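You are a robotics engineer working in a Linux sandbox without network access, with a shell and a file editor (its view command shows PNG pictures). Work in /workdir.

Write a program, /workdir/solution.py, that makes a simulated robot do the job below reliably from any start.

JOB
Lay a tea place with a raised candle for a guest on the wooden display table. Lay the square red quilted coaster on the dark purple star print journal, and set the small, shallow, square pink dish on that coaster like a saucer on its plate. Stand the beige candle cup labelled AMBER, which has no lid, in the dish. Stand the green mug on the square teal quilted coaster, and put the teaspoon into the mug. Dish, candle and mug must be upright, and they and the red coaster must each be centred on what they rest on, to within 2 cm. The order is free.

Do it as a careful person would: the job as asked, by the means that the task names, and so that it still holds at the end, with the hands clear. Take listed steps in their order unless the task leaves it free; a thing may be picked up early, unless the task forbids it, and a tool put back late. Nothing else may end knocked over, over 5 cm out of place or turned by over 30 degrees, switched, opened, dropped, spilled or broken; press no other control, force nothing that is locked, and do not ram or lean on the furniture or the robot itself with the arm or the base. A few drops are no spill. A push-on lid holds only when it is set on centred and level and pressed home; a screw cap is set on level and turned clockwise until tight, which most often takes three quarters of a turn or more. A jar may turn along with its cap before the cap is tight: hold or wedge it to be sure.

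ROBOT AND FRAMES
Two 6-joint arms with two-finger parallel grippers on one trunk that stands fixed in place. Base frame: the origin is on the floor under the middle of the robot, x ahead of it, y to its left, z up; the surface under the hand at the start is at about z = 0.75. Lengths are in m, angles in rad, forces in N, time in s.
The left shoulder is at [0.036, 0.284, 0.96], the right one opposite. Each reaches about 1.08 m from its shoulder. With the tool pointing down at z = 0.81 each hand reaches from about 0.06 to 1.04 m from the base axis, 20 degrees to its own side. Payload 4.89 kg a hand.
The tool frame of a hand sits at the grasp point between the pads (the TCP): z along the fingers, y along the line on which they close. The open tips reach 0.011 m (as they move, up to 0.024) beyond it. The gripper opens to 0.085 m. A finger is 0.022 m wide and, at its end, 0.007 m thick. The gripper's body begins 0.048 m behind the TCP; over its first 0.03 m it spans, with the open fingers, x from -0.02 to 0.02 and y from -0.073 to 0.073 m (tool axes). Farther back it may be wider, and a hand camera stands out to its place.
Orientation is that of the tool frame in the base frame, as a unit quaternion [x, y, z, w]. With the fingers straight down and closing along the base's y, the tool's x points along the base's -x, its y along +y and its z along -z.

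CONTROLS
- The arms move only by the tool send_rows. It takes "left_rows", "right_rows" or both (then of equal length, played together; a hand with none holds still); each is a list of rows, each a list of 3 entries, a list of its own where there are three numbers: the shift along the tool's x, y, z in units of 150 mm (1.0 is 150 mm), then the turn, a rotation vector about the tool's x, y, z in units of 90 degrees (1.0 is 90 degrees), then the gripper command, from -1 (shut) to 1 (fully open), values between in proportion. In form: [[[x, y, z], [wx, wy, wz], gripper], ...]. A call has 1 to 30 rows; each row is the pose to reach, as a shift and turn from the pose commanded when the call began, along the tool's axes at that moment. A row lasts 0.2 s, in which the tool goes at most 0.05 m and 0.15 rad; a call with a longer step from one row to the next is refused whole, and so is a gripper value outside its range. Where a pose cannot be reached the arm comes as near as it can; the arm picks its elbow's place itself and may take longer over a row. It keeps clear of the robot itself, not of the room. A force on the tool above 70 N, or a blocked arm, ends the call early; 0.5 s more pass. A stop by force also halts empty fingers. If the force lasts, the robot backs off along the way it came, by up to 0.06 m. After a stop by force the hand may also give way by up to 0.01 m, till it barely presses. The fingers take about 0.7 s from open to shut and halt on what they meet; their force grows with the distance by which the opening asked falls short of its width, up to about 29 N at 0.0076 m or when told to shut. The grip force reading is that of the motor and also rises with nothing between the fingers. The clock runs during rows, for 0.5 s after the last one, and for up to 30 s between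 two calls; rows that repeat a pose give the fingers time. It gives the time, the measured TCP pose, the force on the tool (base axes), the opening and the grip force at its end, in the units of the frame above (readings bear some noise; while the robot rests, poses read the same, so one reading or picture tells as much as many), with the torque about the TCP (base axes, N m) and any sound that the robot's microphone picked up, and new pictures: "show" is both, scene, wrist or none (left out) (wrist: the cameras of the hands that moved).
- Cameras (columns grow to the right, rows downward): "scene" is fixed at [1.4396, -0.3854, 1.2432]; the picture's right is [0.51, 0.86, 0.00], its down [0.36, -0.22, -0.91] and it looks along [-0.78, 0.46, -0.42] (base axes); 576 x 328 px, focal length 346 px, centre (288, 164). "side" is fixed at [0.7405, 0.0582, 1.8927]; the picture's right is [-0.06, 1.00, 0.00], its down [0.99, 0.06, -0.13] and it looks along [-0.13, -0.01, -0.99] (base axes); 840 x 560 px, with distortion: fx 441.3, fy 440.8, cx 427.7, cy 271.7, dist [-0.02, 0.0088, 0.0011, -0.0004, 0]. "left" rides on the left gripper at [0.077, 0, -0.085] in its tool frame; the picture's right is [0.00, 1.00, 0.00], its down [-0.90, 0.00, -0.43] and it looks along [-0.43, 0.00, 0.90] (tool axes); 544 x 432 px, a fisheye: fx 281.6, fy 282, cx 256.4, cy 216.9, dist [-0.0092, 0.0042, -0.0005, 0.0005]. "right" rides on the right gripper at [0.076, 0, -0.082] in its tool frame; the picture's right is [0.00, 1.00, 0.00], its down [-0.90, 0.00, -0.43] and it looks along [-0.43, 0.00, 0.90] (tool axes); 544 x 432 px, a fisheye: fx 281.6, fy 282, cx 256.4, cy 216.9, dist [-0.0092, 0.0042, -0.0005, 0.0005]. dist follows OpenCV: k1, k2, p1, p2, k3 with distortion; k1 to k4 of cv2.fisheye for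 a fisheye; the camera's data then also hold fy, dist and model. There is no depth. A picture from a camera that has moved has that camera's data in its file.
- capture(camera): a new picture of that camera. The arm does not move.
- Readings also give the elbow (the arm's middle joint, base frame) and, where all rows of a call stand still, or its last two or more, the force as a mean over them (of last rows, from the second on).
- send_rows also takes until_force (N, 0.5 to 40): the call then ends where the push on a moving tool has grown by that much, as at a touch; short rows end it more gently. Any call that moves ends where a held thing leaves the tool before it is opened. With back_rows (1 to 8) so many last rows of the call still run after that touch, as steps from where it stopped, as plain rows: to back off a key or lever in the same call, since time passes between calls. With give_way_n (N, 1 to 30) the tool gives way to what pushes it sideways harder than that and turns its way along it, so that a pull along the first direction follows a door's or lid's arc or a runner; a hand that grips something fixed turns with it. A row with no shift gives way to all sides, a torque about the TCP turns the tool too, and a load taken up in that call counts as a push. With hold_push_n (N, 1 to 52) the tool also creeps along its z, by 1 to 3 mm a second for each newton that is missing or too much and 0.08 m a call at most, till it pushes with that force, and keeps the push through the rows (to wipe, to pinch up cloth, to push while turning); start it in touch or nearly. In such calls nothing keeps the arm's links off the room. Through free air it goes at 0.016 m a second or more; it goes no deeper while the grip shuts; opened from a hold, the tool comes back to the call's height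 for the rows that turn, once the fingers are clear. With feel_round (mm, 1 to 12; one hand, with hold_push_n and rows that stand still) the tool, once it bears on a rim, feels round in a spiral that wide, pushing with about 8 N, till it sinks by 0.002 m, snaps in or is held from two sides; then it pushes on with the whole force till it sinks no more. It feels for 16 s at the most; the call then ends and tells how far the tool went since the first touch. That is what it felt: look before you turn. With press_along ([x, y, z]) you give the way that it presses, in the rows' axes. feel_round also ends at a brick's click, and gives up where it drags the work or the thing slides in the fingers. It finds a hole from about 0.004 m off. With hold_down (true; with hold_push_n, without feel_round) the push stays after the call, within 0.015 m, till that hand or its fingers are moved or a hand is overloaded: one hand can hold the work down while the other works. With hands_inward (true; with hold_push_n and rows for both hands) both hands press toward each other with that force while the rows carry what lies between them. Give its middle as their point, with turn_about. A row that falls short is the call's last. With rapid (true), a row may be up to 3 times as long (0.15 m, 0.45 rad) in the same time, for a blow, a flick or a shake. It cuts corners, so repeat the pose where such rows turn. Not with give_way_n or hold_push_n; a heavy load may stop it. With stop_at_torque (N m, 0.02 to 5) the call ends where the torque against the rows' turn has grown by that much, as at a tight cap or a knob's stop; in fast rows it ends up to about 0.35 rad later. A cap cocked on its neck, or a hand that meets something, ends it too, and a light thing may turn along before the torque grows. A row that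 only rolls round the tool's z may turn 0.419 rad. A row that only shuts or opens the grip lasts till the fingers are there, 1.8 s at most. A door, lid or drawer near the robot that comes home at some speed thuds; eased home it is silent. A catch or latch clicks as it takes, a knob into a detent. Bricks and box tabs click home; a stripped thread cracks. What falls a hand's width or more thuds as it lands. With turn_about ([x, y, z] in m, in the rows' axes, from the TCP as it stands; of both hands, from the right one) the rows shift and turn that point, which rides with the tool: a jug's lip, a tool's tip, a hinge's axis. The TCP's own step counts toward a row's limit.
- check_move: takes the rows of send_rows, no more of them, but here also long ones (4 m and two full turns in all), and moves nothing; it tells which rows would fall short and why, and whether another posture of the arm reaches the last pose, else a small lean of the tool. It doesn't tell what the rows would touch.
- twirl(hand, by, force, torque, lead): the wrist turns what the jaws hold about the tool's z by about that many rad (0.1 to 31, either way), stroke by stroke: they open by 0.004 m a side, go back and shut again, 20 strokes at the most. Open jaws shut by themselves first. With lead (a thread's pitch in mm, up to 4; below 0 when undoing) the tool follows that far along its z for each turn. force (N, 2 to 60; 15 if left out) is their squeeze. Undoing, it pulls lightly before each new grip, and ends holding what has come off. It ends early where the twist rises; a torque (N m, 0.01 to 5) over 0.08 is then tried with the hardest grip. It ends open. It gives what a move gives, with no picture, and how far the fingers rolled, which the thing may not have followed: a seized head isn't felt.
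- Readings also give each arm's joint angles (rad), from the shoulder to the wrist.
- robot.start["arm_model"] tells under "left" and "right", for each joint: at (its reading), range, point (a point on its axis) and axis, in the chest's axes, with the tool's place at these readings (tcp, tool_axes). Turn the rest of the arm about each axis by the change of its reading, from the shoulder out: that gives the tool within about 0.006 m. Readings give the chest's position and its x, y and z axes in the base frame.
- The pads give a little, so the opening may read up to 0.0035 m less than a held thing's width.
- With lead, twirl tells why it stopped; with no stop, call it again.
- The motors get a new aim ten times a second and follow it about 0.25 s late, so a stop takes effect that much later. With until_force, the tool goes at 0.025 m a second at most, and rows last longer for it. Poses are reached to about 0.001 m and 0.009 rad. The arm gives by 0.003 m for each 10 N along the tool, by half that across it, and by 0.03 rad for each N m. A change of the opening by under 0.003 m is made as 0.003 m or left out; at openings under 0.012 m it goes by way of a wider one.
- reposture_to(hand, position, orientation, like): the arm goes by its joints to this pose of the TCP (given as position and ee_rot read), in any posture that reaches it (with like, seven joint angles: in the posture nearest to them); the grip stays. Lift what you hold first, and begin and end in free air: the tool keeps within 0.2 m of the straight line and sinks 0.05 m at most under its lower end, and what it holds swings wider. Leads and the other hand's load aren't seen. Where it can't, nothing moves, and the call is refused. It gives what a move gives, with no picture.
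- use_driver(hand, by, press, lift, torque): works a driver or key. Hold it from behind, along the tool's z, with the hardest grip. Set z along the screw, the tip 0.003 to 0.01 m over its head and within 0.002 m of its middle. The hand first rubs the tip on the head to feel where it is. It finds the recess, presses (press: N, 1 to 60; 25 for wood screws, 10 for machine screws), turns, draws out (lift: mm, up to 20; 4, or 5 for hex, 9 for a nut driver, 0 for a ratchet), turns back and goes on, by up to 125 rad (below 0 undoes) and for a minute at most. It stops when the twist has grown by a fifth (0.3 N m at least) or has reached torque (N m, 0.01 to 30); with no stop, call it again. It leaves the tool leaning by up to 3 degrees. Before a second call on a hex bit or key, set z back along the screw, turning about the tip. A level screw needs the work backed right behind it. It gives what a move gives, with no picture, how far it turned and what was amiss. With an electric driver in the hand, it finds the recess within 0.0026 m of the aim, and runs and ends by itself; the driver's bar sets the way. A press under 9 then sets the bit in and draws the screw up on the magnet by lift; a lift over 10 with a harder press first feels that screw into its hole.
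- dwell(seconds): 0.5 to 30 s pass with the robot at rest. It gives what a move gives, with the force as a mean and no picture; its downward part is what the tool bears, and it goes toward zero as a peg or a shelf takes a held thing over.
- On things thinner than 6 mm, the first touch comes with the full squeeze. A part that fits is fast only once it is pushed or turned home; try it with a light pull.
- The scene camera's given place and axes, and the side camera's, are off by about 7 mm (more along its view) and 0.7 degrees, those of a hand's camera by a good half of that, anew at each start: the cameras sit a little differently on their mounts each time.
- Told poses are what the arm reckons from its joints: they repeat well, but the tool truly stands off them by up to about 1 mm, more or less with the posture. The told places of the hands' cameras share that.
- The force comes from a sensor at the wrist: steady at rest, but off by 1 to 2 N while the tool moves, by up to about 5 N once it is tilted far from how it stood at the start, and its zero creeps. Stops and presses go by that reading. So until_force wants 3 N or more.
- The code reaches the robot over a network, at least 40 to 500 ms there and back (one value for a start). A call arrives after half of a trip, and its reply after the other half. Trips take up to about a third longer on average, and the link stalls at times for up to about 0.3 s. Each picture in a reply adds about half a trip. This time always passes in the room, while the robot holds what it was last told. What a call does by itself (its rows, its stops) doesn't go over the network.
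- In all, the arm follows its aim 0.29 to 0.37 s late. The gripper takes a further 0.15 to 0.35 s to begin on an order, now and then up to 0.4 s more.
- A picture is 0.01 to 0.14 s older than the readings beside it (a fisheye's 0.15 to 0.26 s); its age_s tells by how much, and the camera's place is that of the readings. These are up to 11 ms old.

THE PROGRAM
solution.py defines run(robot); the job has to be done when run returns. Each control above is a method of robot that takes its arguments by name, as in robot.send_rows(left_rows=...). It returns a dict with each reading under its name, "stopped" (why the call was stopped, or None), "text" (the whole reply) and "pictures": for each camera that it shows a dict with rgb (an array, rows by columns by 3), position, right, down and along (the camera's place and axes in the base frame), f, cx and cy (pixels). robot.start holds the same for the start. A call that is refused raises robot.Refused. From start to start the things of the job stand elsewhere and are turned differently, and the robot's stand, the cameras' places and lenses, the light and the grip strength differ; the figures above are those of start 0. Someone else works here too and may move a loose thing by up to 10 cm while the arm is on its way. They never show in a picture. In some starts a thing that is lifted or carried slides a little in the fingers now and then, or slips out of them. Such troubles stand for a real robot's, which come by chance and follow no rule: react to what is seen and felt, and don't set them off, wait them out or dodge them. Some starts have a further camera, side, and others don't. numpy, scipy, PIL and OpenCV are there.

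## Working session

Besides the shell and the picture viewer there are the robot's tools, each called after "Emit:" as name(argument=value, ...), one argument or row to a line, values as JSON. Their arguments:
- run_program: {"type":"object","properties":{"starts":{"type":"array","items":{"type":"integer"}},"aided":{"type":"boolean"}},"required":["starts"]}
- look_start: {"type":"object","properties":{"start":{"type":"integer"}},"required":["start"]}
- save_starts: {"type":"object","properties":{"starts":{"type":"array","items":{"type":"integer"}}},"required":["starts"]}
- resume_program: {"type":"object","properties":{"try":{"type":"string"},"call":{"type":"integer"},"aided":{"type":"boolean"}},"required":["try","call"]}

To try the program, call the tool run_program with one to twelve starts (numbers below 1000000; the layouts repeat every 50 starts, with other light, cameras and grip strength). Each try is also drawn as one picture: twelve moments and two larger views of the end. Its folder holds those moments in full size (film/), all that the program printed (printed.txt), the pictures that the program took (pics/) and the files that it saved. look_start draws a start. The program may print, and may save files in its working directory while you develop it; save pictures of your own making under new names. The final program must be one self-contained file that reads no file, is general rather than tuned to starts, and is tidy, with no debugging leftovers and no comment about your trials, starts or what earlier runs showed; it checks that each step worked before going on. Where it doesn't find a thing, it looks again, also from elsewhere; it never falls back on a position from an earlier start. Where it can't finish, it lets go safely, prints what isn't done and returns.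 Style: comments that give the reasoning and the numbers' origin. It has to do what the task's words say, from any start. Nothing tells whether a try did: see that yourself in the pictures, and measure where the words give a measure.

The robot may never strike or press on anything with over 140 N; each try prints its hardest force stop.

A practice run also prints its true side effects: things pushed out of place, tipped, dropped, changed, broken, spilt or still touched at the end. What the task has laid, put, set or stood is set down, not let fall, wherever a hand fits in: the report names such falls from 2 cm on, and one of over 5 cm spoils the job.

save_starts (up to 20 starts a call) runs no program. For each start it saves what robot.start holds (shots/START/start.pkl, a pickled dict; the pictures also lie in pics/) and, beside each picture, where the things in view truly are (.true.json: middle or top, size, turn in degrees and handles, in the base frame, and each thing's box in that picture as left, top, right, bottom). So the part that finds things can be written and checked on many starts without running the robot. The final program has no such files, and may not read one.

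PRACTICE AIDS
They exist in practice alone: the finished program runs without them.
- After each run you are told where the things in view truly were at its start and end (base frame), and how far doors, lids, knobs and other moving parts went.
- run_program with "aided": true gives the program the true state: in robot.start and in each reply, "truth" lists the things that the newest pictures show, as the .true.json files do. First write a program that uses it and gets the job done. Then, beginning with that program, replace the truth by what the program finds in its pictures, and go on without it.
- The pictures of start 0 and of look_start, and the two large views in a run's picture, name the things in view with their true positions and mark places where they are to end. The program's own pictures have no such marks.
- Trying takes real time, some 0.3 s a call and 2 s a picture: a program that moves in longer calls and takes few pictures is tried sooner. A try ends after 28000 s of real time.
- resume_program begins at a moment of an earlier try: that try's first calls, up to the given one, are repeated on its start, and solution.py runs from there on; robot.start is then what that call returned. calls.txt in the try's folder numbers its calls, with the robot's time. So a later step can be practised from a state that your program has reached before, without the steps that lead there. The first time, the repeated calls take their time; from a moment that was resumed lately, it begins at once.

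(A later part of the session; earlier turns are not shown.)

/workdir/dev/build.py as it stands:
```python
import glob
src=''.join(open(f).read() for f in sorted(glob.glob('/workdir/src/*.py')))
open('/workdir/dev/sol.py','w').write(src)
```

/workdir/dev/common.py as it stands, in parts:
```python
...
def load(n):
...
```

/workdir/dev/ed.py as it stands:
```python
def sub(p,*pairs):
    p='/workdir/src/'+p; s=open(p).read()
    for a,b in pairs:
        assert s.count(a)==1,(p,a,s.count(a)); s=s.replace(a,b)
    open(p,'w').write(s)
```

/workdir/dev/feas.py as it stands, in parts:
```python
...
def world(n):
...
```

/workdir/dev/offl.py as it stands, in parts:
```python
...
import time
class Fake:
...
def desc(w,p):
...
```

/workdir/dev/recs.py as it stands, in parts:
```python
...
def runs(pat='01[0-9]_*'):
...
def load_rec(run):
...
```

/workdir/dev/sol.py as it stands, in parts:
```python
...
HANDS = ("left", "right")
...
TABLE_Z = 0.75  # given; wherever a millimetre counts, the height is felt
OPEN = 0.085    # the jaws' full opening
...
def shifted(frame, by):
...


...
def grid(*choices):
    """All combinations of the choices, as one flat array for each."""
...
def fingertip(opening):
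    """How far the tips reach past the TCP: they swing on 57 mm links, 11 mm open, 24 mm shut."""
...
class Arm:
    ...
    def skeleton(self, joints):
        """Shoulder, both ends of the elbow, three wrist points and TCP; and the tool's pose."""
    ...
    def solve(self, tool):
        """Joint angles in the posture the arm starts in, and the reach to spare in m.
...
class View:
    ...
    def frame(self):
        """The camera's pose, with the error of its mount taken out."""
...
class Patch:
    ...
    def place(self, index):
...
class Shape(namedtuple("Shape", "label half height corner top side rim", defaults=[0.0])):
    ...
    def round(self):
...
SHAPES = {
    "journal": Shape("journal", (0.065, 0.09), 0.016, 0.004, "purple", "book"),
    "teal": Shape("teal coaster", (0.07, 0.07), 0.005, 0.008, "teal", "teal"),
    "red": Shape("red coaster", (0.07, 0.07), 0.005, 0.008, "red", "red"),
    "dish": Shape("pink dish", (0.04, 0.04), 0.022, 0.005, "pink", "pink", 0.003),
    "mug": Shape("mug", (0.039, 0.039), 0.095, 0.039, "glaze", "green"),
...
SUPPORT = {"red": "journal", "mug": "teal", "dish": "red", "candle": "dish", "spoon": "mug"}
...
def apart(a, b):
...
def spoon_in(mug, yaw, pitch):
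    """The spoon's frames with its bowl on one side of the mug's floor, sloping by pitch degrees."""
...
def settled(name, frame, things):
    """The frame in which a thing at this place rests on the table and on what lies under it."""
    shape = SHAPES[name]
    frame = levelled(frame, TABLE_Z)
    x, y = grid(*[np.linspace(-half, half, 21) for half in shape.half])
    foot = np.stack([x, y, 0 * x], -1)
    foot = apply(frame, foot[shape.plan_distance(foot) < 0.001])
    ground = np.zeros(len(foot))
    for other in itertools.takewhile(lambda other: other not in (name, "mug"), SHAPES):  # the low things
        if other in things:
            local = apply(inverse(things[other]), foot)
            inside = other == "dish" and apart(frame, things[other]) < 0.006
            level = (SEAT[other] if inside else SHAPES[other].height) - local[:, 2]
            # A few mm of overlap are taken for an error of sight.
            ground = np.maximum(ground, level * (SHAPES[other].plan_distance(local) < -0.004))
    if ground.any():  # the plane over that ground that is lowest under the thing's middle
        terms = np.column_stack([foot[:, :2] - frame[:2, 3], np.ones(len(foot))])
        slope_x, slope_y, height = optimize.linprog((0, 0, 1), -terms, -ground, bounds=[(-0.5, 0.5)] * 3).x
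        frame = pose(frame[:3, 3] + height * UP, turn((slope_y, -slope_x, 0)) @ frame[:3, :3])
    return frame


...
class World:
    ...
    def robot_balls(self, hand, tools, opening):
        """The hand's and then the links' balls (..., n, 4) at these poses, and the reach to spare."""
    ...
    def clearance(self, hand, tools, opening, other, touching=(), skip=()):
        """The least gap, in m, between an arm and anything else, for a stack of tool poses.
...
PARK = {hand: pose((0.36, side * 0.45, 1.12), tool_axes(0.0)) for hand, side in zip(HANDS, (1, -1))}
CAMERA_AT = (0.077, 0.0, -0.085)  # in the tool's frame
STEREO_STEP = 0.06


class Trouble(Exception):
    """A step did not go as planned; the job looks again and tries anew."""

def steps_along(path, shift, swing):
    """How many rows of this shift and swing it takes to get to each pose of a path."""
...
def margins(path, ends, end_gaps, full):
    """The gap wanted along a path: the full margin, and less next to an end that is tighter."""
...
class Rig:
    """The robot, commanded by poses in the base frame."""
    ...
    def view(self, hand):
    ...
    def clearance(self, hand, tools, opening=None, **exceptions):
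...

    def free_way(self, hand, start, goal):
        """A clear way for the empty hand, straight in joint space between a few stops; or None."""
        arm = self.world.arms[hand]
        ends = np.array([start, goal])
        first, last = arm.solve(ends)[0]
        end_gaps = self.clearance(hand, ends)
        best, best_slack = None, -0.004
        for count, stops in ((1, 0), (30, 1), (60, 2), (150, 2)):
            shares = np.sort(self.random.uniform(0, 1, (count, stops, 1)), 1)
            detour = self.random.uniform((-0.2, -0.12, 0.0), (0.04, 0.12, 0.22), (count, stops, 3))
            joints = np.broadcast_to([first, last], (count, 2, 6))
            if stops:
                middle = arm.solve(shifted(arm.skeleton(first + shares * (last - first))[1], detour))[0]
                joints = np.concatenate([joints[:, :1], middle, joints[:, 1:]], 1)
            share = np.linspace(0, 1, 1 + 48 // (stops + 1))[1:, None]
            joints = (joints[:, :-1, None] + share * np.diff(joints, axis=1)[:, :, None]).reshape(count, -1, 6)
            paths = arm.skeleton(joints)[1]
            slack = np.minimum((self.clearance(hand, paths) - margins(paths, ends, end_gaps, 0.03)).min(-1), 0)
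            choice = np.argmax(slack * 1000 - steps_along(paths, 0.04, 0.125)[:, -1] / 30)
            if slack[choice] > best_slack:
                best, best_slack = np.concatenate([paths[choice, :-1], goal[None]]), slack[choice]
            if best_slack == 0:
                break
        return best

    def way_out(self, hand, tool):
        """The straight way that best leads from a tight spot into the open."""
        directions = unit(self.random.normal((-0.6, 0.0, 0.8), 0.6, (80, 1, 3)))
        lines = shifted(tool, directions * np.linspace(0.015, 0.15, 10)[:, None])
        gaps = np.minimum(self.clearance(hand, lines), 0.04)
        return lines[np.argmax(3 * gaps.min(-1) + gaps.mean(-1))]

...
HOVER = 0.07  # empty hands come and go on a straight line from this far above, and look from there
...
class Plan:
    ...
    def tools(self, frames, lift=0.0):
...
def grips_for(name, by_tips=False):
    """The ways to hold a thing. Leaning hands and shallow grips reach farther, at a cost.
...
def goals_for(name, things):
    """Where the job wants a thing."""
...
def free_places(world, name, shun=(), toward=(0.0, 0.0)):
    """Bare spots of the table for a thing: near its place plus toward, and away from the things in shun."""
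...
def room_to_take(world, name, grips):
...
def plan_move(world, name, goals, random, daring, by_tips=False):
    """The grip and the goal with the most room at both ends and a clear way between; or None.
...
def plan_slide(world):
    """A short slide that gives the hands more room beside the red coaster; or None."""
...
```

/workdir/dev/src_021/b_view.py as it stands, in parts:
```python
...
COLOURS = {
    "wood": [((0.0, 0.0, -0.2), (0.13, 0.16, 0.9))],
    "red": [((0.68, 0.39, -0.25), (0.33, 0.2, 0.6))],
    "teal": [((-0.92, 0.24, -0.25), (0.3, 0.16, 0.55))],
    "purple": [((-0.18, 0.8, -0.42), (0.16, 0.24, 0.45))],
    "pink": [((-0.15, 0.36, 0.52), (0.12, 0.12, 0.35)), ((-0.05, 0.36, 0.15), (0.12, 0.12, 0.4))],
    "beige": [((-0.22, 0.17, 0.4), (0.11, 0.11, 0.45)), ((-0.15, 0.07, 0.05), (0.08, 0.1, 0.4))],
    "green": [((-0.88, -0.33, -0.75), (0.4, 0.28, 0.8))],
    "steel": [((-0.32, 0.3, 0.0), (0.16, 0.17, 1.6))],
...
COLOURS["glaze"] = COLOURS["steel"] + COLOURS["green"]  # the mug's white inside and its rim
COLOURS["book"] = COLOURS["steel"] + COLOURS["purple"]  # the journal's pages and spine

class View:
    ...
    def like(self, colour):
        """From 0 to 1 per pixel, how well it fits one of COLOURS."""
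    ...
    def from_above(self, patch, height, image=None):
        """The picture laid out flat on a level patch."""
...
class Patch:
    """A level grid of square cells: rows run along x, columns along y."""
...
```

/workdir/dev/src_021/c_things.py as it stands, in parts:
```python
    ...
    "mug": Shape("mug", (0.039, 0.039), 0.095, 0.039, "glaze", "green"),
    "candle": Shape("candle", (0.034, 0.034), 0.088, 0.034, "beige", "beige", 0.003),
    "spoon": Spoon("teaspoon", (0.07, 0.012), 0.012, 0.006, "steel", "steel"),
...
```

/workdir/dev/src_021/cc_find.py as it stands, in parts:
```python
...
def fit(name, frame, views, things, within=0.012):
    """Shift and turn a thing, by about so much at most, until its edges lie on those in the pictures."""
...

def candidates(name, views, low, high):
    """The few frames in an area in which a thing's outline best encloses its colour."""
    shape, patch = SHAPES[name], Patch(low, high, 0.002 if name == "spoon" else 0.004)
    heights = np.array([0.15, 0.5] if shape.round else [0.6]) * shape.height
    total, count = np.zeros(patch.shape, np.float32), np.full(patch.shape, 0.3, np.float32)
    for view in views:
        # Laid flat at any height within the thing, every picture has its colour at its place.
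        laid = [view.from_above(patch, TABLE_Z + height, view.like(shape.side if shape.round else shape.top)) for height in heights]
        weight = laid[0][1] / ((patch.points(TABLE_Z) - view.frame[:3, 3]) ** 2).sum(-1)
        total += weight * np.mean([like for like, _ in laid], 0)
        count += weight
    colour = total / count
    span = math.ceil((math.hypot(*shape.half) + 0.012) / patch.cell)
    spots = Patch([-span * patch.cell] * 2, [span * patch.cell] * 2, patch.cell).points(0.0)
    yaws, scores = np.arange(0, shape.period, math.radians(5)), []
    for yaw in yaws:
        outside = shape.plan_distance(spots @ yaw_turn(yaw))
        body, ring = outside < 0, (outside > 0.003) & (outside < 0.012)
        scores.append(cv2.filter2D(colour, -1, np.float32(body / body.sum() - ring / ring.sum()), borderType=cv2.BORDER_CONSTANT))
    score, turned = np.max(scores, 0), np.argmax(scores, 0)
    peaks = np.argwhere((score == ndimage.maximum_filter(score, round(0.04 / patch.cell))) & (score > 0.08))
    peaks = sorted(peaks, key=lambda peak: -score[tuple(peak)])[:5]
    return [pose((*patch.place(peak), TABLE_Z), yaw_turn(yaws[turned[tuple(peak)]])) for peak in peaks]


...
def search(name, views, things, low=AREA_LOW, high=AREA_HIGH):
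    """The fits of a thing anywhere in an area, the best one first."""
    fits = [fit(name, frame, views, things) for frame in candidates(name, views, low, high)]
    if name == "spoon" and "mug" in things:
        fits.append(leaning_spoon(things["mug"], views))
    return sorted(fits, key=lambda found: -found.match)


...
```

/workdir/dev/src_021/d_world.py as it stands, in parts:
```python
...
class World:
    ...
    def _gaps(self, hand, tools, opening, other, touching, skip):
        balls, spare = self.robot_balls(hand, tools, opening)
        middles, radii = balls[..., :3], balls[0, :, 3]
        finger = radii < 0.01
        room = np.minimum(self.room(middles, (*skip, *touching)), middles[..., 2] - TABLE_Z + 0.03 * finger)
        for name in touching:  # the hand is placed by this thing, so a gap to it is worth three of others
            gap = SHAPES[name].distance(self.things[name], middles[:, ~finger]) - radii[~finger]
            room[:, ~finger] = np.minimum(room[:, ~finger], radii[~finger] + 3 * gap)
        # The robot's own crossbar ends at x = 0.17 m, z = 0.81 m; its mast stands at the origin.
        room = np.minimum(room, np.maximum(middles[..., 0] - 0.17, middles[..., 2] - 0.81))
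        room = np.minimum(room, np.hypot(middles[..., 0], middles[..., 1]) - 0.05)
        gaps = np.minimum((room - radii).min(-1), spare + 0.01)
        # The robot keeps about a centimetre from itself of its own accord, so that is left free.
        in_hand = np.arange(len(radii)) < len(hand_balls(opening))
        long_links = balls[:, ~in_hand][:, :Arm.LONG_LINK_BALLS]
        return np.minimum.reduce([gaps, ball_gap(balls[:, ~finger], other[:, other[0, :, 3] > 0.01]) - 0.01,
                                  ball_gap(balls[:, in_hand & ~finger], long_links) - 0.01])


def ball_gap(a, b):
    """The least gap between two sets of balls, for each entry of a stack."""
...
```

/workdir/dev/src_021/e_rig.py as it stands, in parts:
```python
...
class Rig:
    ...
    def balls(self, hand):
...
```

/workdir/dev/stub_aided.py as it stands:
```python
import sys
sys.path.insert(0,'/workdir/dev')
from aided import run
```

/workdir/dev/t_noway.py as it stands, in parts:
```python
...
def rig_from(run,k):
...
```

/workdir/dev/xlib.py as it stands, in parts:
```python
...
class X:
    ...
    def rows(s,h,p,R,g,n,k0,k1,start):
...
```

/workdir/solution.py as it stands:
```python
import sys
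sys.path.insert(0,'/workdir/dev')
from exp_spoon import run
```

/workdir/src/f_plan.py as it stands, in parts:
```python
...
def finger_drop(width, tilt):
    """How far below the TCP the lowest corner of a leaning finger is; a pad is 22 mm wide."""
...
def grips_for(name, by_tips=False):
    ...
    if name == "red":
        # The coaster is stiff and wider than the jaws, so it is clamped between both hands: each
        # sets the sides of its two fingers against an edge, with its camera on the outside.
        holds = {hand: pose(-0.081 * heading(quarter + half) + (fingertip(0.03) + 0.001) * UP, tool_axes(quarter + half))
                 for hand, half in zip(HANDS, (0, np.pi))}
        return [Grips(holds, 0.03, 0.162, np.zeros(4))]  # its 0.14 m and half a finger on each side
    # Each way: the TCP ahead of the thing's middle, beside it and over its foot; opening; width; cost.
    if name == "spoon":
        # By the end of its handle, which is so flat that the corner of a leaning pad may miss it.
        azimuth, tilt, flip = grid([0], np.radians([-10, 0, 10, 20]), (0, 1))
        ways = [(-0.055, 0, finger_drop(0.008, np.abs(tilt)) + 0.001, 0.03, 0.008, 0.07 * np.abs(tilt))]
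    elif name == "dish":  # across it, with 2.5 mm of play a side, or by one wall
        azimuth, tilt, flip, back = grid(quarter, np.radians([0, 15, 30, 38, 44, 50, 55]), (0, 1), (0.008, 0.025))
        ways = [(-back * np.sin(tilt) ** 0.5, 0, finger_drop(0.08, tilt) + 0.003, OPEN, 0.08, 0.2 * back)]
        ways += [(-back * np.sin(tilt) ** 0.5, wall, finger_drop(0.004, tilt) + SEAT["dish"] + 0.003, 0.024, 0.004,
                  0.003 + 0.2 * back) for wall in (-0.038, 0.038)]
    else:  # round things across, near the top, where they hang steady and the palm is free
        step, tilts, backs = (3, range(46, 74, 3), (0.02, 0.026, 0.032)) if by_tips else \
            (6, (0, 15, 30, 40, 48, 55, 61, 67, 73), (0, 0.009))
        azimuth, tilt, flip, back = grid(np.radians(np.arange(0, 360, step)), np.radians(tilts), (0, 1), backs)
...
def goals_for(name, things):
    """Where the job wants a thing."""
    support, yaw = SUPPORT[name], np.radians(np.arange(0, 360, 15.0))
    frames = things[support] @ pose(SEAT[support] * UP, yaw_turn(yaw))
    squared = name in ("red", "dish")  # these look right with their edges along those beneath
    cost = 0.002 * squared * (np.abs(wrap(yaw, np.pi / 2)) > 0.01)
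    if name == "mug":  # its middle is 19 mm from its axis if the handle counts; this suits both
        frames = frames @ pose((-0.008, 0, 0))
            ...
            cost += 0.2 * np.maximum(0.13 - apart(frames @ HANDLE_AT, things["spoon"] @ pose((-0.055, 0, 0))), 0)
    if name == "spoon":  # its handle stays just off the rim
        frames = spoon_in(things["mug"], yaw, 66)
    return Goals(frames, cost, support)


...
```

View /workdir/view/a.png

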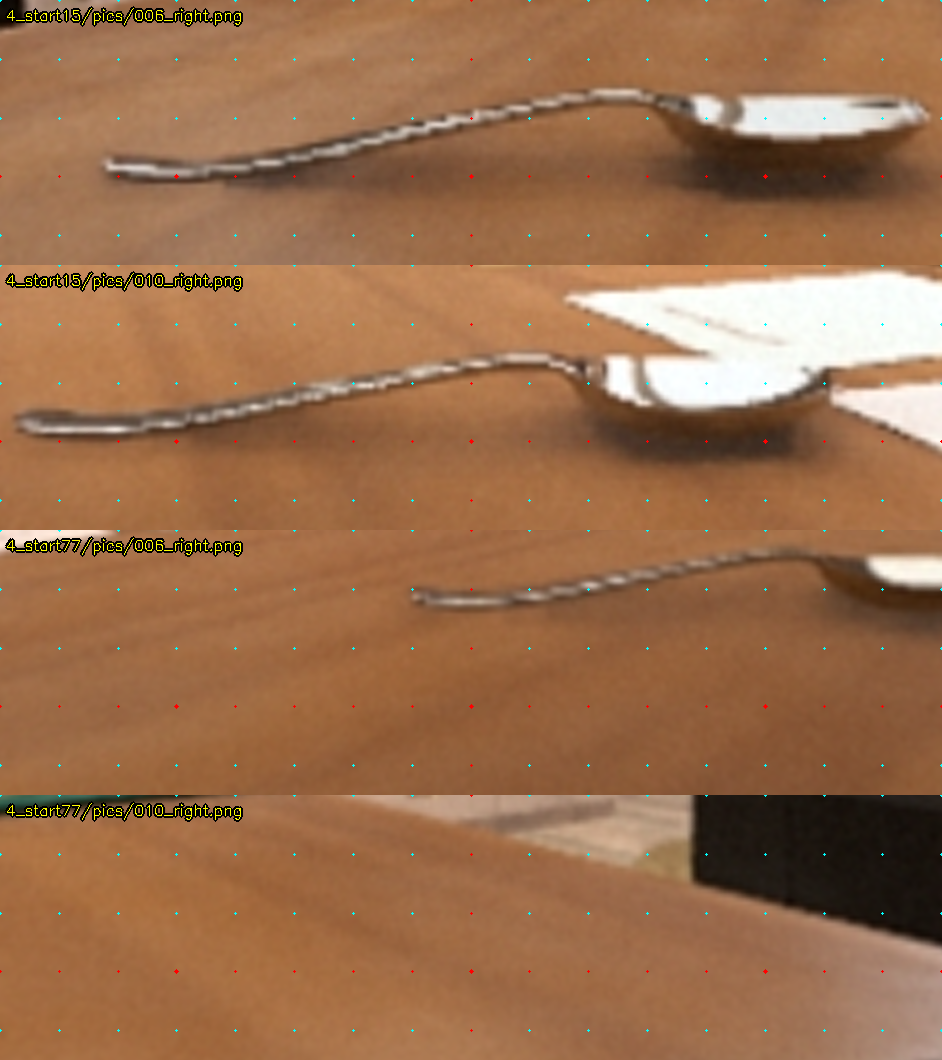

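```bash
cd /workdir/dev; cat > e1.py <<'EOF'
from ed import sub
sub('f_plan.py',
('''        # By the end of its handle, which is so flat that the corner of a leaning pad may miss it.
        azimuth, tilt, flip = grid([0], np.radians([-10, 0, 10, 20]), (0, 1))
        ways = [(-0.055, 0, finger_drop(0.008, np.abs(tilt)) + 0.001, 0.03, 0.008, 0.07 * np.abs(tilt))]
''','''        # The handle's end lies flat on the table, where the tips would ride over it; 27 mm from the
        # middle it is 6 mm up, and there go the pads' lowest corners. The hand leans toward the bowl,
        # so that it is over the mug's mouth in the end. The handle is 8 mm wide, or 2.5 mm if it rolls.
        azimuth, tilt, flip = grid([0], np.radians([12, 20, 28, 36]), (0, 1))
        ahead = 0.011 * np.cos(tilt) - fingertip(0.008) * np.sin(tilt) - 0.027
        ways = [(ahead, 0, finger_drop(0.008, tilt) + 0.001, 0.026, 0.006, 0.03 * np.abs(tilt - 0.5))]
'''),
('''    if name == "spoon":  # its handle stays just off the rim
        frames = spoon_in(things["mug"], yaw, 66)
''','''    if name == "spoon":  # steeper than it will lean, so that the fingers are 10 mm off the rim
        frames = spoon_in(things["mug"], yaw, 73)
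'''))
sub('b_view.py',
('''    "green": [''','''    "wax": [((-0.31, 0.29, 0.62), (0.08, 0.08, 0.25))],
    "green": ['''))
sub('cc_find.py',
('''def candidates(name, views, low, high):
    """The few frames in an area in which a thing's outline best encloses its colour."""
    shape, patch = SHAPES[name], Patch(low, high, 0.002 if name == "spoon" else 0.004)
    heights = np.array([0.15, 0.5] if shape.round else [0.6]) * shape.height
''','''def candidates(name, views, low, high, colour, levels):
    """The few frames in an area in which a thing's outline, at these shares of its height, encloses a colour."""
    shape, patch = SHAPES[name], Patch(low, high, 0.002 if name == "spoon" else 0.004)
'''),
('''        laid = [view.from_above(patch, TABLE_Z + height, view.like(shape.side if shape.round else shape.top)) for height in heights]
''','''        laid = [view.from_above(patch, TABLE_Z + level * shape.height, view.like(colour)) for level in levels]
'''),
('''    colour = total / count
''','''    coloured = total / count
'''),
('''cv2.filter2D(colour, -1,''','''cv2.filter2D(coloured, -1,'''),
('''    fits = [fit(name, frame, views, things) for frame in candidates(name, views, low, high)]
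''','''    shape = SHAPES[name]
    cues = [(shape.side, (0.15, 0.5)) if shape.round else (shape.top, (0.6,))]
    if name == "candle":  # its wall has a dark label, and the colour of the floor beyond the table
        cues.append(("wax", (0.92,)))
    fits = [fit(name, frame, views, things) for cue in cues for frame in candidates(name, views, low, high, *cue)]
'''))
EOF
PYTHONPATH=. python3 e1.py && python3 build.py
cat > t_surv.py <<'EOF'
from offl import *
names=sys.argv[2].split(',')
for run in runs(sys.argv[1]):
    R=load_rec(run); S=list(itertools.takewhile(lambda r:r['tag']=='survey',R['rec'])); T=S[-1]['true']; V=[r['view'] for r in S]; del R
    out=[]
    for name in names:
        order=("mug", "candle", "dish", "journal", "teal", "red", "spoon"); things={k:T[k] for k in order[:order.index(name)]}
        F=search(name,V[::2],things); good=[apart(f.frame,T[name])<0.008 for f in F]
        t=[f for f,g in zip(F,good) if g]; o=[f for f,g in zip(F,good) if not g]
        out.append('%s %s/%s'%(name[:2],'%.2f'%t[0].match+('x%d'%len(t) if len(t)>1 else '') if t else 'MISS','%.2f'%o[0].match if o else '-'))
    print(run,*out,flush=True)
EOF
export OMP_NUM_THREADS=1; ALL=mug,candle,dish,journal,teal,red,spoon; (python3 t_surv.py '022_*' $ALL > f1.txt 2>&1 & python3 t_surv.py '016_*' $ALL > f2.txt 2>&1; wait); cat f1.txt f2.txt
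```

```text
022_start15 mu 0.83/- ca 0.41x2/0.35 di 0.63/0.25 jo 0.91/0.32 te 0.83/0.22 re 0.88/0.29 sp 0.62/0.38
022_start22 mu 0.78/- ca 0.48/0.31 di 0.65/0.23 jo 0.91/0.37 te 0.78/0.27 re 0.89/0.29 sp 0.68/0.39
022_start23 mu 0.85/- ca 0.42x2/0.27 di 0.58/0.24 jo 0.91/0.31 te 0.77/0.26 re 0.89/0.29 sp 0.72/0.37
022_start50 mu 0.78/- ca 0.52x2/0.36 di 0.48x2/0.25 jo 0.82/0.29 te 0.73/0.22 re 0.84/0.34 sp 0.73/0.35
022_start62 mu 0.82/0.17 ca 0.46x2/0.26 di 0.60/0.22 jo 0.89/0.32 te 0.74/0.18 re 0.87/0.30 sp 0.79/0.39
022_start77 mu 0.86/0.17 ca 0.47/0.32 di 0.53/0.20 jo 0.91/0.31 te 0.77/0.27 re 0.88/0.31 sp 0.72/0.33
016_start1 mu 0.74/- ca 0.53x2/0.14 di 0.61/0.27 jo 0.85/- te 0.77/0.24 re 0.86/0.31 sp 0.48/0.43
016_start12 mu 0.84/- ca 0.49x2/0.15 di 0.59/0.22 jo 0.89/0.32 te 0.74/0.19 re 0.88/0.28 sp 0.66/0.35
016_start19 mu 0.89/- ca 0.46x2/0.17 di 0.55/0.23 jo 0.81/0.29 te 0.79/0.29 re 0.88/0.32 sp 0.57/0.35
016_start27 mu 0.84/0.18 ca 0.43x2/0.34 di 0.52/0.26 jo 0.90/0.35 te 0.76/0.26 re 0.86/0.31 sp 0.66/0.38
016_start3 mu 0.80/- ca 0.45x2/0.38 di 0.59/0.24 jo 0.89/- te 0.79/0.22 re 0.88/0.33 sp 0.58/0.37
016_start33 mu 0.82/- ca 0.59x2/0.14 di 0.51/0.22 jo 0.91/0.34 te 0.83/0.29 re 0.89/0.31 sp 0.74/0.43
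```

```bash
cd /workdir/dev; cat > t_x.py <<'EOF'
from offl import *
COLOURS['cream']=COLOURS['beige']+COLOURS['wax']
base=SHAPES['candle']; res={}
for run in runs(sys.argv[1]):
    R=load_rec(run)
    for r in R['rec']:
        if r['tag'] not in('inspect candle','look candle') or 'scented candle' not in r['seen']: continue
        v=r['view']; C=r['true']['candle']; things={k:f for k,f in r['true'].items() if k!='candle'}
        if np.linalg.norm(v.frame[:3,3]-C[:3,3])>0.45: continue
        kind=('far ' if C[0,3]>1.0 else 'dish ' if C[2,3]>0.76 else 'mid ')+r['tag'][:4]
        for top in ('beige','cream'):
            SHAPES['candle']=base._replace(top=top); f=fit('candle',C,[v],things,0.003)
            if f.blur<0.004: res.setdefault((kind,top),[]).append((f.match,1000*apart(f.frame,C)))
for k in sorted(res): a=np.array(res[k]); print(k,len(a),'match',np.round(np.percentile(a[:,0],[0,25,50]),2),'err',np.round(np.percentile(a[:,1],[50,90,100]),1))
EOF
export OMP_NUM_THREADS=1; (python3 t_x.py '022_*' > f1.txt 2>&1 & python3 t_x.py '016_*' > f2.txt 2>&1; wait); cat f1.txt f2.txt; cat t_noway.py | head -30
```

```text
('dish insp', 'beige') 12 match [0.63 0.78 0.89] err [1.2 1.7 1.8]
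('dish insp', 'cream') 12 match [0.79 0.86 0.91] err [1.2 1.7 1.8]
('dish look', 'beige') 6 match [0.3  0.78 0.85] err [1.4 2.2 2.5]
('dish look', 'cream') 6 match [0.7  0.84 0.89] err [1.4 2.2 2.4]
('far insp', 'beige') 6 match [0.63 0.64 0.68] err [1.8 1.8 1.9]
('far insp', 'cream') 6 match [0.67 0.7  0.7 ] err [1.8 2.  2. ]
('far look', 'beige') 5 match [0.69 0.76 0.78] err [1.8 2.7 3. ]
('far look', 'cream') 5 match [0.69 0.78 0.79] err [1.8 2.7 3. ]
('mid insp', 'beige') 12 match [0.52 0.61 0.67] err [0.9 2.  2.1]
('mid insp', 'cream') 12 match [0.58 0.72 0.8 ] err [0.9 1.9 2.1]
('mid look', 'beige') 10 match [0.53 0.67 0.82] err [1.2 2.1 2.1]
('mid look', 'cream') 10 match [0.81 0.89 0.94] err [1.2 2.  2.1]
from offl import *
def rig_from(run,k):
    R=pickle.load(open(f'/workdir/runs/{run}/rec.pkl','rb'))
    hand,goal,reading,things,cloud=pickle.load(open(f'/workdir/runs/{run}/noway{k}.pkl','rb'))
    r=Rig(Fake(R['start'])); r.reading=reading; r.world.things.update(things); r.world.map_clutter(np.float64(cloud)); return r,hand,goal
if __name__=='__main__':
  for f in sorted(glob.glob(f'/workdir/runs/{sys.argv[1]}_*/noway*.pkl')):
    run=f.split('/')[-2]; r,hand,goal=rig_from(run,f[-5]); arm=r.world.arms[hand]
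    a,b=arm.solve(np.array([r.tool(hand),goal]))[0]
    P=arm.skeleton(a+np.linspace(0,1,13)[:,None]*(b-a))[1]
    print(run,f[-5],hand,np.round(a,2),np.round(b,2))
    print('   gap',np.round(r.clearance(hand,P)*1000).astype(int),'spare',np.round(arm.solve(P)[1]*1000).astype(int), 'route', r.free_way(hand,r.tool(hand),goal) is not None)
```

```bash
cd /workdir/dev; cat > e1.py <<'EOF'
from ed import sub
sub('b_view.py',
('''COLOURS["book"] =''','''COLOURS["candle"] = COLOURS["beige"] + COLOURS["wax"]
COLOURS["book"] ='''))
sub('c_things.py',('0.034, "beige", "beige", 0.003)','0.034, "candle", "beige", 0.003)'))
sub('cc_find.py',
('''    return sorted(fits, key=lambda found: -found.match)
''','''    fits.sort(key=lambda found: -found.match)
    return [found for k, found in enumerate(fits) if all(apart(found.frame, better.frame) > 0.01 for better in fits[:k])]
'''))
EOF
PYTHONPATH=. python3 e1.py && python3 build.py
export OMP_NUM_THREADS=1; (python3 t_surv.py '022_* 016_*' candle > f1.txt 2>&1 & python3 t_noway.py 022 > f2.txt 2>&1; wait); cat f1.txt | tr '\n' ';'; echo; cat f2.txt
```

```text
016_start1 ca 0.57/0.17;016_start12 ca 0.50/0.21;016_start19 ca 0.52/0.18;016_start27 ca 0.47/0.37;016_start3 ca 0.49/0.42;016_start33 ca 0.63/0.20;022_start15 ca 0.48/0.38;022_start22 ca 0.52/0.32;022_start23 ca 0.48/0.30;022_start50 ca 0.54/0.43;022_start62 ca 0.48/0.34;022_start77 ca 0.50/0.39;
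022_start62 1 left [-0.56 -0.55  2.02  1.48  1.57 -0.56] [0.31 1.36 0.59 2.89 2.41 0.49]
   gap [ 69  65  61  57  53  48  -9 -40 -40 -39 -29 -15  17] spare [ 91 147 206 216 202 188 165 137 111  88  67  48  33] route False
022_start62 2 left [-0.56 -0.55  2.02  1.48  1.57 -0.56] [0.31 1.36 0.59 2.89 2.41 0.49]
   gap [ 69  65  61  57  53  48  -9 -40 -40 -39 -29 -15  17] spare [ 91 147 206 216 202 188 165 137 111  88  67  48  33] route False
022_start62 3 left [-0.56 -0.55  2.02  1.48  1.57 -0.56] [0.31 1.36 0.59 2.89 2.41 0.49]
   gap [ 69  65  61  57  53  48  -9 -40 -40 -39 -29 -15  17] spare [ 91 147 206 216 202 188 165 137 111  88  67  48  33] route False
```

```bash
cd /workdir/dev; cp sol.py sol_prev.py; python3 - <<'EOF'
p='/workdir/src/e_rig.py'; s=open(p).read()
a=s.index("    def free_way("); b=s.index("    def way_out(")
s=s[:a]+'''    def free_way(self, hand, start, goal):
        """A clear way for the empty hand, straight in joint space between up to two stops; or None."""
        arm, ends = self.world.arms[hand], np.array([start, goal])
        (first, last), end_gaps = arm.solve(ends)[0], self.clearance(hand, ends)

        def legs(a, b, count=20):
            poses = arm.skeleton(a[..., None, :] + np.linspace(0, 1, count)[:, None] * (b - a)[..., None, :])[1]
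            lack = (margins(poses, ends, end_gaps, 0.03) - self.clearance(hand, poses)).max(-1)
            return Legs(poses[..., 1:, :, :], np.maximum(lack, 0), steps_along(poses, 0.04, 0.125)[..., -1])

        best, lack, _ = legs(first, last, 49)
        for count, few, spread in ((30, 4, 1.0), (200, 12, 1.6)):
            if lack == 0:
                break
            # The stops lie back from the straight way, beside it and above it.
            on_way = arm.skeleton(first + self.random.uniform(0, 1, (count, 1)) * (last - first))[1]
            stops = arm.solve(shifted(on_way, spread * self.random.uniform((-0.2, -0.12, -0.02), (0.04, 0.12, 0.18), (count, 3))))[0]
            out, back = legs(first, stops), legs(stops, last)
            i, j = [np.argsort(a.lack + 0.02 * b.lack + 1e-6 * (a.rows + b.rows))[:few] for a, b in ((out, back), (back, out))]
            across = legs(stops[i, None], stops[j])
            lacks = np.maximum(across.lack, np.maximum(out.lack[i, None], back.lack[j]))
            m, n = divmod(np.argmin(lacks + 3e-5 * (out.rows[i, None] + across.rows + back.rows[j])), few)
            if lacks[m, n] < lack:
                best, lack = np.concatenate([out.poses[i[m]], across.poses[m, n], back.poses[j[n]]]), lacks[m, n]
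        # The margin is 3 cm in the open, so a way that lacks a little of it is still clear.
        return np.concatenate([best[:-1], goal[None]]) if lack < 0.004 else None

'''+s[b:]
s=s.replace('''STEREO_STEP = 0.06
''','''STEREO_STEP = 0.06

# Stretches of a way: their poses, by how much they lack the gap wanted, and their length in rows.
Legs = namedtuple("Legs", "poses lack rows")
''')
open(p,'w').write(s)
EOF
python3 build.py
cat > t_route2.py <<'EOF'
from feas import *
import sol_prev, types
tot={}
for n in map(int,sys.argv[1:]):
    w=world(n); rnd=np.random.default_rng(0); r=Rig(Fake(load(n))); r.reading=dict(r.reading); r.world=w; out=[]
    goals=[]
    def test(p):
        for h in HANDS: place(r,h,PARK[h])
        for h,T in p.tools(w.things[p.name],HOVER).items():
            res=[]
            for nm,f in (('old',sol_prev.Rig.free_way),('new',Rig.free_way)):
                t=time.time(); P=[f(r,h,PARK[h],T) for _ in range(2)]; t=(time.time()-t)/2
                L=[steps_along(x,0.04,0.125)[-1] for x in P if x is not None]
                res.append('%d/%.0f/%.1f'%(len(L),np.mean(L) if L else 0,t)); tot.setdefault(nm,[]).append((len(L)/2,t))
            if res[0][:5]!=res[1][:5] or res[0][0]!='2': out.append(p.name[:2]+h[0]+' '+' '.join(res))
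            place(r,h,T)
    for name in SUPPORT:
        for _ in range(3):
            room=max(room_to_take(w,name,g).max() for g in grips_for(name)); s=None
            if room<0.01 and name=='red': s=plan_slide(w)
            elif room<0.01 and SHAPES[name].round: s=plan_move(w,name,free_places(w,name,toward=(-0.08,-0.02)),rnd,0.0,True)
            if s is None: break
            test(s); w.things[name]=s.goal
        p=plan_move(w,name,goals_for(name,w.things),rnd,0.0); test(p); w.things[name]=p.goal
        if name=='spoon': out.append('S '+desc(w,p)[:5])
    print(n,' | '.join(out),flush=True)
print({k:np.mean(v,0) for k,v in tot.items()})
EOF
export OMP_NUM_THREADS=1; (python3 t_route2.py 0 12 15 27 3 39 19 > f1.txt 2>&1 & (python3 t_noway.py 022 | grep -o "route.*"; python3 t_route2.py 22 36 11 7 25 33) > f2.txt 2>&1; wait); cat f1.txt f2.txt
```

```text
0 dil 2/24/0.2 2/22/0.5 | cal 2/27/0.2 2/25/0.5 | S l g32
12 cal 1/23/0.8 2/21/0.7 | cal 2/25/0.1 2/24/0.4 | S r g20
15 cal 1/24/0.7 2/22/0.6 | S r g32
27 cal 2/22/0.2 2/23/0.1 | cal 2/23/0.5 2/20/0.8 | S r g32
3 cal 2/23/0.2 2/20/0.4 | S l g32
39 cal 2/24/0.2 2/22/0.3 | S l g 6
19 car 2/23/0.1 2/22/0.1 | S l g32
{'old': array([0.97959184, 0.08456377]), 'new': array([1.        , 0.10897666])}
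route False
route False
route False
22 cal 2/23/0.8 2/21/0.5 | cal 2/28/0.2 2/27/0.4 | S r g32
36 dil 1/23/0.8 2/22/0.5 | cal 2/25/0.2 2/22/0.1 | S l g 2
11 cal 2/18/0.2 2/17/0.1 | S l g32
7 cal 2/25/0.8 2/21/0.7 | S l g32
25 cal 2/24/0.4 2/21/0.9 | S r g32
33 dil 2/24/0.1 2/22/0.1 | cal 2/22/0.2 2/21/0.5 | S r g32
{'old': array([0.98717949, 0.10438934]), 'new': array([1.        , 0.10666753])}
```

```bash
cd /workdir/dev; cat > e1.py <<'EOF'
from ed import sub
sub('f_plan.py',
('''        # The handle's end lies flat on the table, where the tips would ride over it; 27 mm from the
        # middle it is 6 mm up, and there go the pads' lowest corners. The hand leans toward the bowl,
        # so that it is over the mug's mouth in the end. The handle is 8 mm wide, or 2.5 mm if it rolls.
        azimuth, tilt, flip = grid([0], np.radians([12, 20, 28, 36]), (0, 1))
        ahead = 0.011 * np.cos(tilt) - fingertip(0.008) * np.sin(tilt) - 0.027
''','''        # The handle's end lies flat on the table, where the tips would ride over it; 27 mm from the
        # middle it is 6 mm up, and there go the pads' rear corners. The hand leans toward the bowl, so
        # as to clear the mug's rim in the end; one that has no room to lean holds farther back instead.
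        # The handle is 8 mm wide, or 2.5 mm if it rolls over.
        azimuth, tilt, flip = grid([0], np.radians([0, 10, 20, 28, 36]), (0, 1))
        ahead = 0.011 * np.cos(tilt) - fingertip(0.008) * np.sin(tilt) - np.interp(tilt, (0, 0.35), (0.046, 0.027))
'''))
EOF
PYTHONPATH=. python3 e1.py && python3 build.py
cat > t_x.py <<'EOF'
from t_noway import *
r,hand,goal=rig_from('022_start62',1); arm=r.world.arms[hand]; q=arm.solve(goal)[0]
print(np.round(goal[:3,2],2),{k:np.round(v[:2,3],2) for k,v in r.things.items()} if hasattr(r,'things') else {k:np.round(v[:2,3],2).tolist() for k,v in r.world.things.items()})
for nm,P in (('swing',arm.skeleton(q+np.linspace(0,0.4,9)[:,None]*np.eye(6)[0])[1]),('back',shifted(goal,np.linspace(0,0.24,9)[:,None]*(-0.7,-0.7,0))),('backup',shifted(goal,np.linspace(0,0.24,9)[:,None]*(-0.5,-0.7,0.5)))):
    B=r.world.robot_balls(hand,P,OPEN)[0]; room=r.world.room(B[...,:3])-B[...,3]
    print(nm,np.round(r.clearance(hand,P)*1000).astype(int),np.argmin(room,1),np.round(room.min(1)*1000).astype(int))
    print('   ',np.round(B[4,np.argmin(room[4]),:3],2))
from feas import world,plan_move,goals_for,room_to_take,grips_for
for n in (36,39,12):
    w=world(n)
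    for name in ('red','mug','dish','candle'):
        p=plan_move(w,name,goals_for(name,w.things),np.random.default_rng(0),0); w.things[name]=p.goal if p else goals_for(name,w.things)[0][0]
    print(n,desc(w,plan_move(w,'spoon',goals_for('spoon',w.things),np.random.default_rng(0),0)))
EOF
OMP_NUM_THREADS=1 python3 t_x.py
```

```text
[ 0.74  0.54 -0.39] {'mug': [0.5, -0.05], 'journal': [0.67, 0.19], 'teal': [0.49, -0.05], 'red': [0.67, 0.19], 'spoon': [0.5, -0.03], 'dish': [0.67, 0.19], 'candle': [1.06, 0.21]}
swing [17 17 17 17 17 17 17 17 13] [18 18 46 46 46  2 39 40 40] [26 63 54 35 32 38 35 23 13]
    [ 0.66 -0.07  0.88]
back [17 14 11  8  5  2 -1 -4 -7] [18 18 14 46 46 46 46 46 46] [26 40 59 66 60 63 49 34 26]
    [ 0.66 -0.01  0.89]
backup [17 14 11  8  6  3  1 -2 -4] [18 18 18 14 35 35 35 35 35] [26 41 61 80 88 88 88 88 88]
    [0.47 0.23 1.09]
36 l g31 t 0  az0 w 6
39 l g 6 t28f az-17 w 6
12 l g24 t10f az6 w 6
```

```bash
cd /workdir/dev; cat > e1.py <<'EOF'
from ed import sub
sub('e_rig.py',
('''            lack = (margins(poses, ends, end_gaps, 0.03) - self.clearance(hand, poses)).max(-1)
''','''            wanted = margins(poses, ends, end_gaps, 0.03)
            lack = ((wanted - self.clearance(hand, poses)) / np.maximum(wanted, 0.008)).max(-1)
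'''),
("1e-6 * (a.rows","3e-5 * (a.rows"),
("lacks + 3e-5 * (out","lacks + 0.001 * (out"),
('''        # The margin is 3 cm in the open, so a way that lacks a little of it is still clear.
        return np.concatenate([best[:-1], goal[None]]) if lack < 0.004 else None''',
'''        # Half of the 3 cm margin still covers the map's errors, if there is no better way.
        return np.concatenate([best[:-1], goal[None]]) if lack < 0.5 else None'''),
("their poses, by how much they lack the gap wanted,","their poses, the share of the wanted gap that they lack,"))
sub('d_world.py',
('''        # The robot keeps about a centimetre from itself of its own accord, so that is left free.
''','''        # The robot keeps about a centimetre from itself of its own accord, so that is left free.
        # Beyond that, a hand's gap to its own arm is known well, and is also worth three of others.
'''),
('''ball_gap(balls[:, in_hand & ~finger], long_links) - 0.01])''','''3 * (ball_gap(balls[:, in_hand & ~finger], long_links) - 0.01)])'''))
EOF
PYTHONPATH=. python3 e1.py && python3 build.py
export OMP_NUM_THREADS=1; (python3 t_route2.py 0 12 15 27 36 > f1.txt 2>&1 & (python3 t_noway.py 022 | grep -o "route.*";python3 feas.py 0 12 15 27 22 23 25 33 11) > f2.txt 2>&1; wait); cat f1.txt f2.txt
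```

```text
0 dil 2/24/0.2 2/22/0.6 | cal 2/27/0.2 2/25/0.6 | S l g32
12 cal 1/23/0.8 2/21/0.9 | cal 2/25/0.1 2/24/0.4 | S l g24
15 cal 1/24/0.6 2/22/0.7 | S r g32
27 cal 2/22/0.2 2/23/0.1 | cal 2/24/0.1 2/22/0.1 | S l g32
36 dil 1/23/0.6 2/22/0.4 | cal 2/25/0.2 2/22/0.1 | S l g19
{'old': array([0.95833333, 0.10251708]), 'new': array([1.        , 0.11980544])}
route True
route True
route True
 0 R(3>[ 0 -5]) b g19 t 0 |M r g28 t 0 |D l g10 t50 w|C<l g11 t58f az7 w66>(-6>[-7 -2]) l g28 t40f|S l g32 t28f [106  15] [0 0]
12 R b g24 t 0 |M l g29 t 0 |D r g30 t 0 |C<l g 4 t58 az2 w66>(-10>[-7 -2]) l g25 t48f|S l g24 t10  [106  14] [0 0]
15 R b g24 t 0 |M r g28 t 0 |D r g35 t 0 |C<l g 4 t58 az-3 w66>(-11>[-7 -2]) r g30 t40 |S r g32 t28f [106   7] [ 0 -5]
27 R b g24 t 0 |M r g28 t 0 |D r g32 t30 w|C<l g-0 t58 az18 w66>(-21>[-7 -2]) l g31 t48 |S l g32 t28f [107  11] [0 0]
22 R b g17 t 0 |M r g28 t 0 |D r g35 t 0 |C<l g21 t58 az28 w66>(6>[-7 -2]) l g36 t40f|S r g32 t28f [104  13] [0 0]
23 R b g 8 t 0 |M l g29 t 0 |D r g20 t15 w|C<l g23 t58f az21 w66>(6>[-7 -2]) l g31 t40f|S l g32 t28f [105  10] [0 0]
25 R b g17 t 0 |M r g28 t 0 |D r g35 t 0 |C l g13 t61 |S r g32 t28f [104  11] [0 0]
33 R b g13 t 0 |M r g28 t 0 |D l g22 t44 w|C l g25 t30f|S r g32 t28f [95 16] [5 0]
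11 R(-2>[1 2]) b g18 t 0 |M l g29 t 0 |D r g13 t44 w|C l g30 t15 |S l g32 t28f [86 10] [ 0 -5]
```

```bash
cd /workdir/dev; cp stub_aided.py ../solution.py; python3 -m pyflakes sol.py 2>&1 | head
```

```text
python3.13: No module named pyflakes
```

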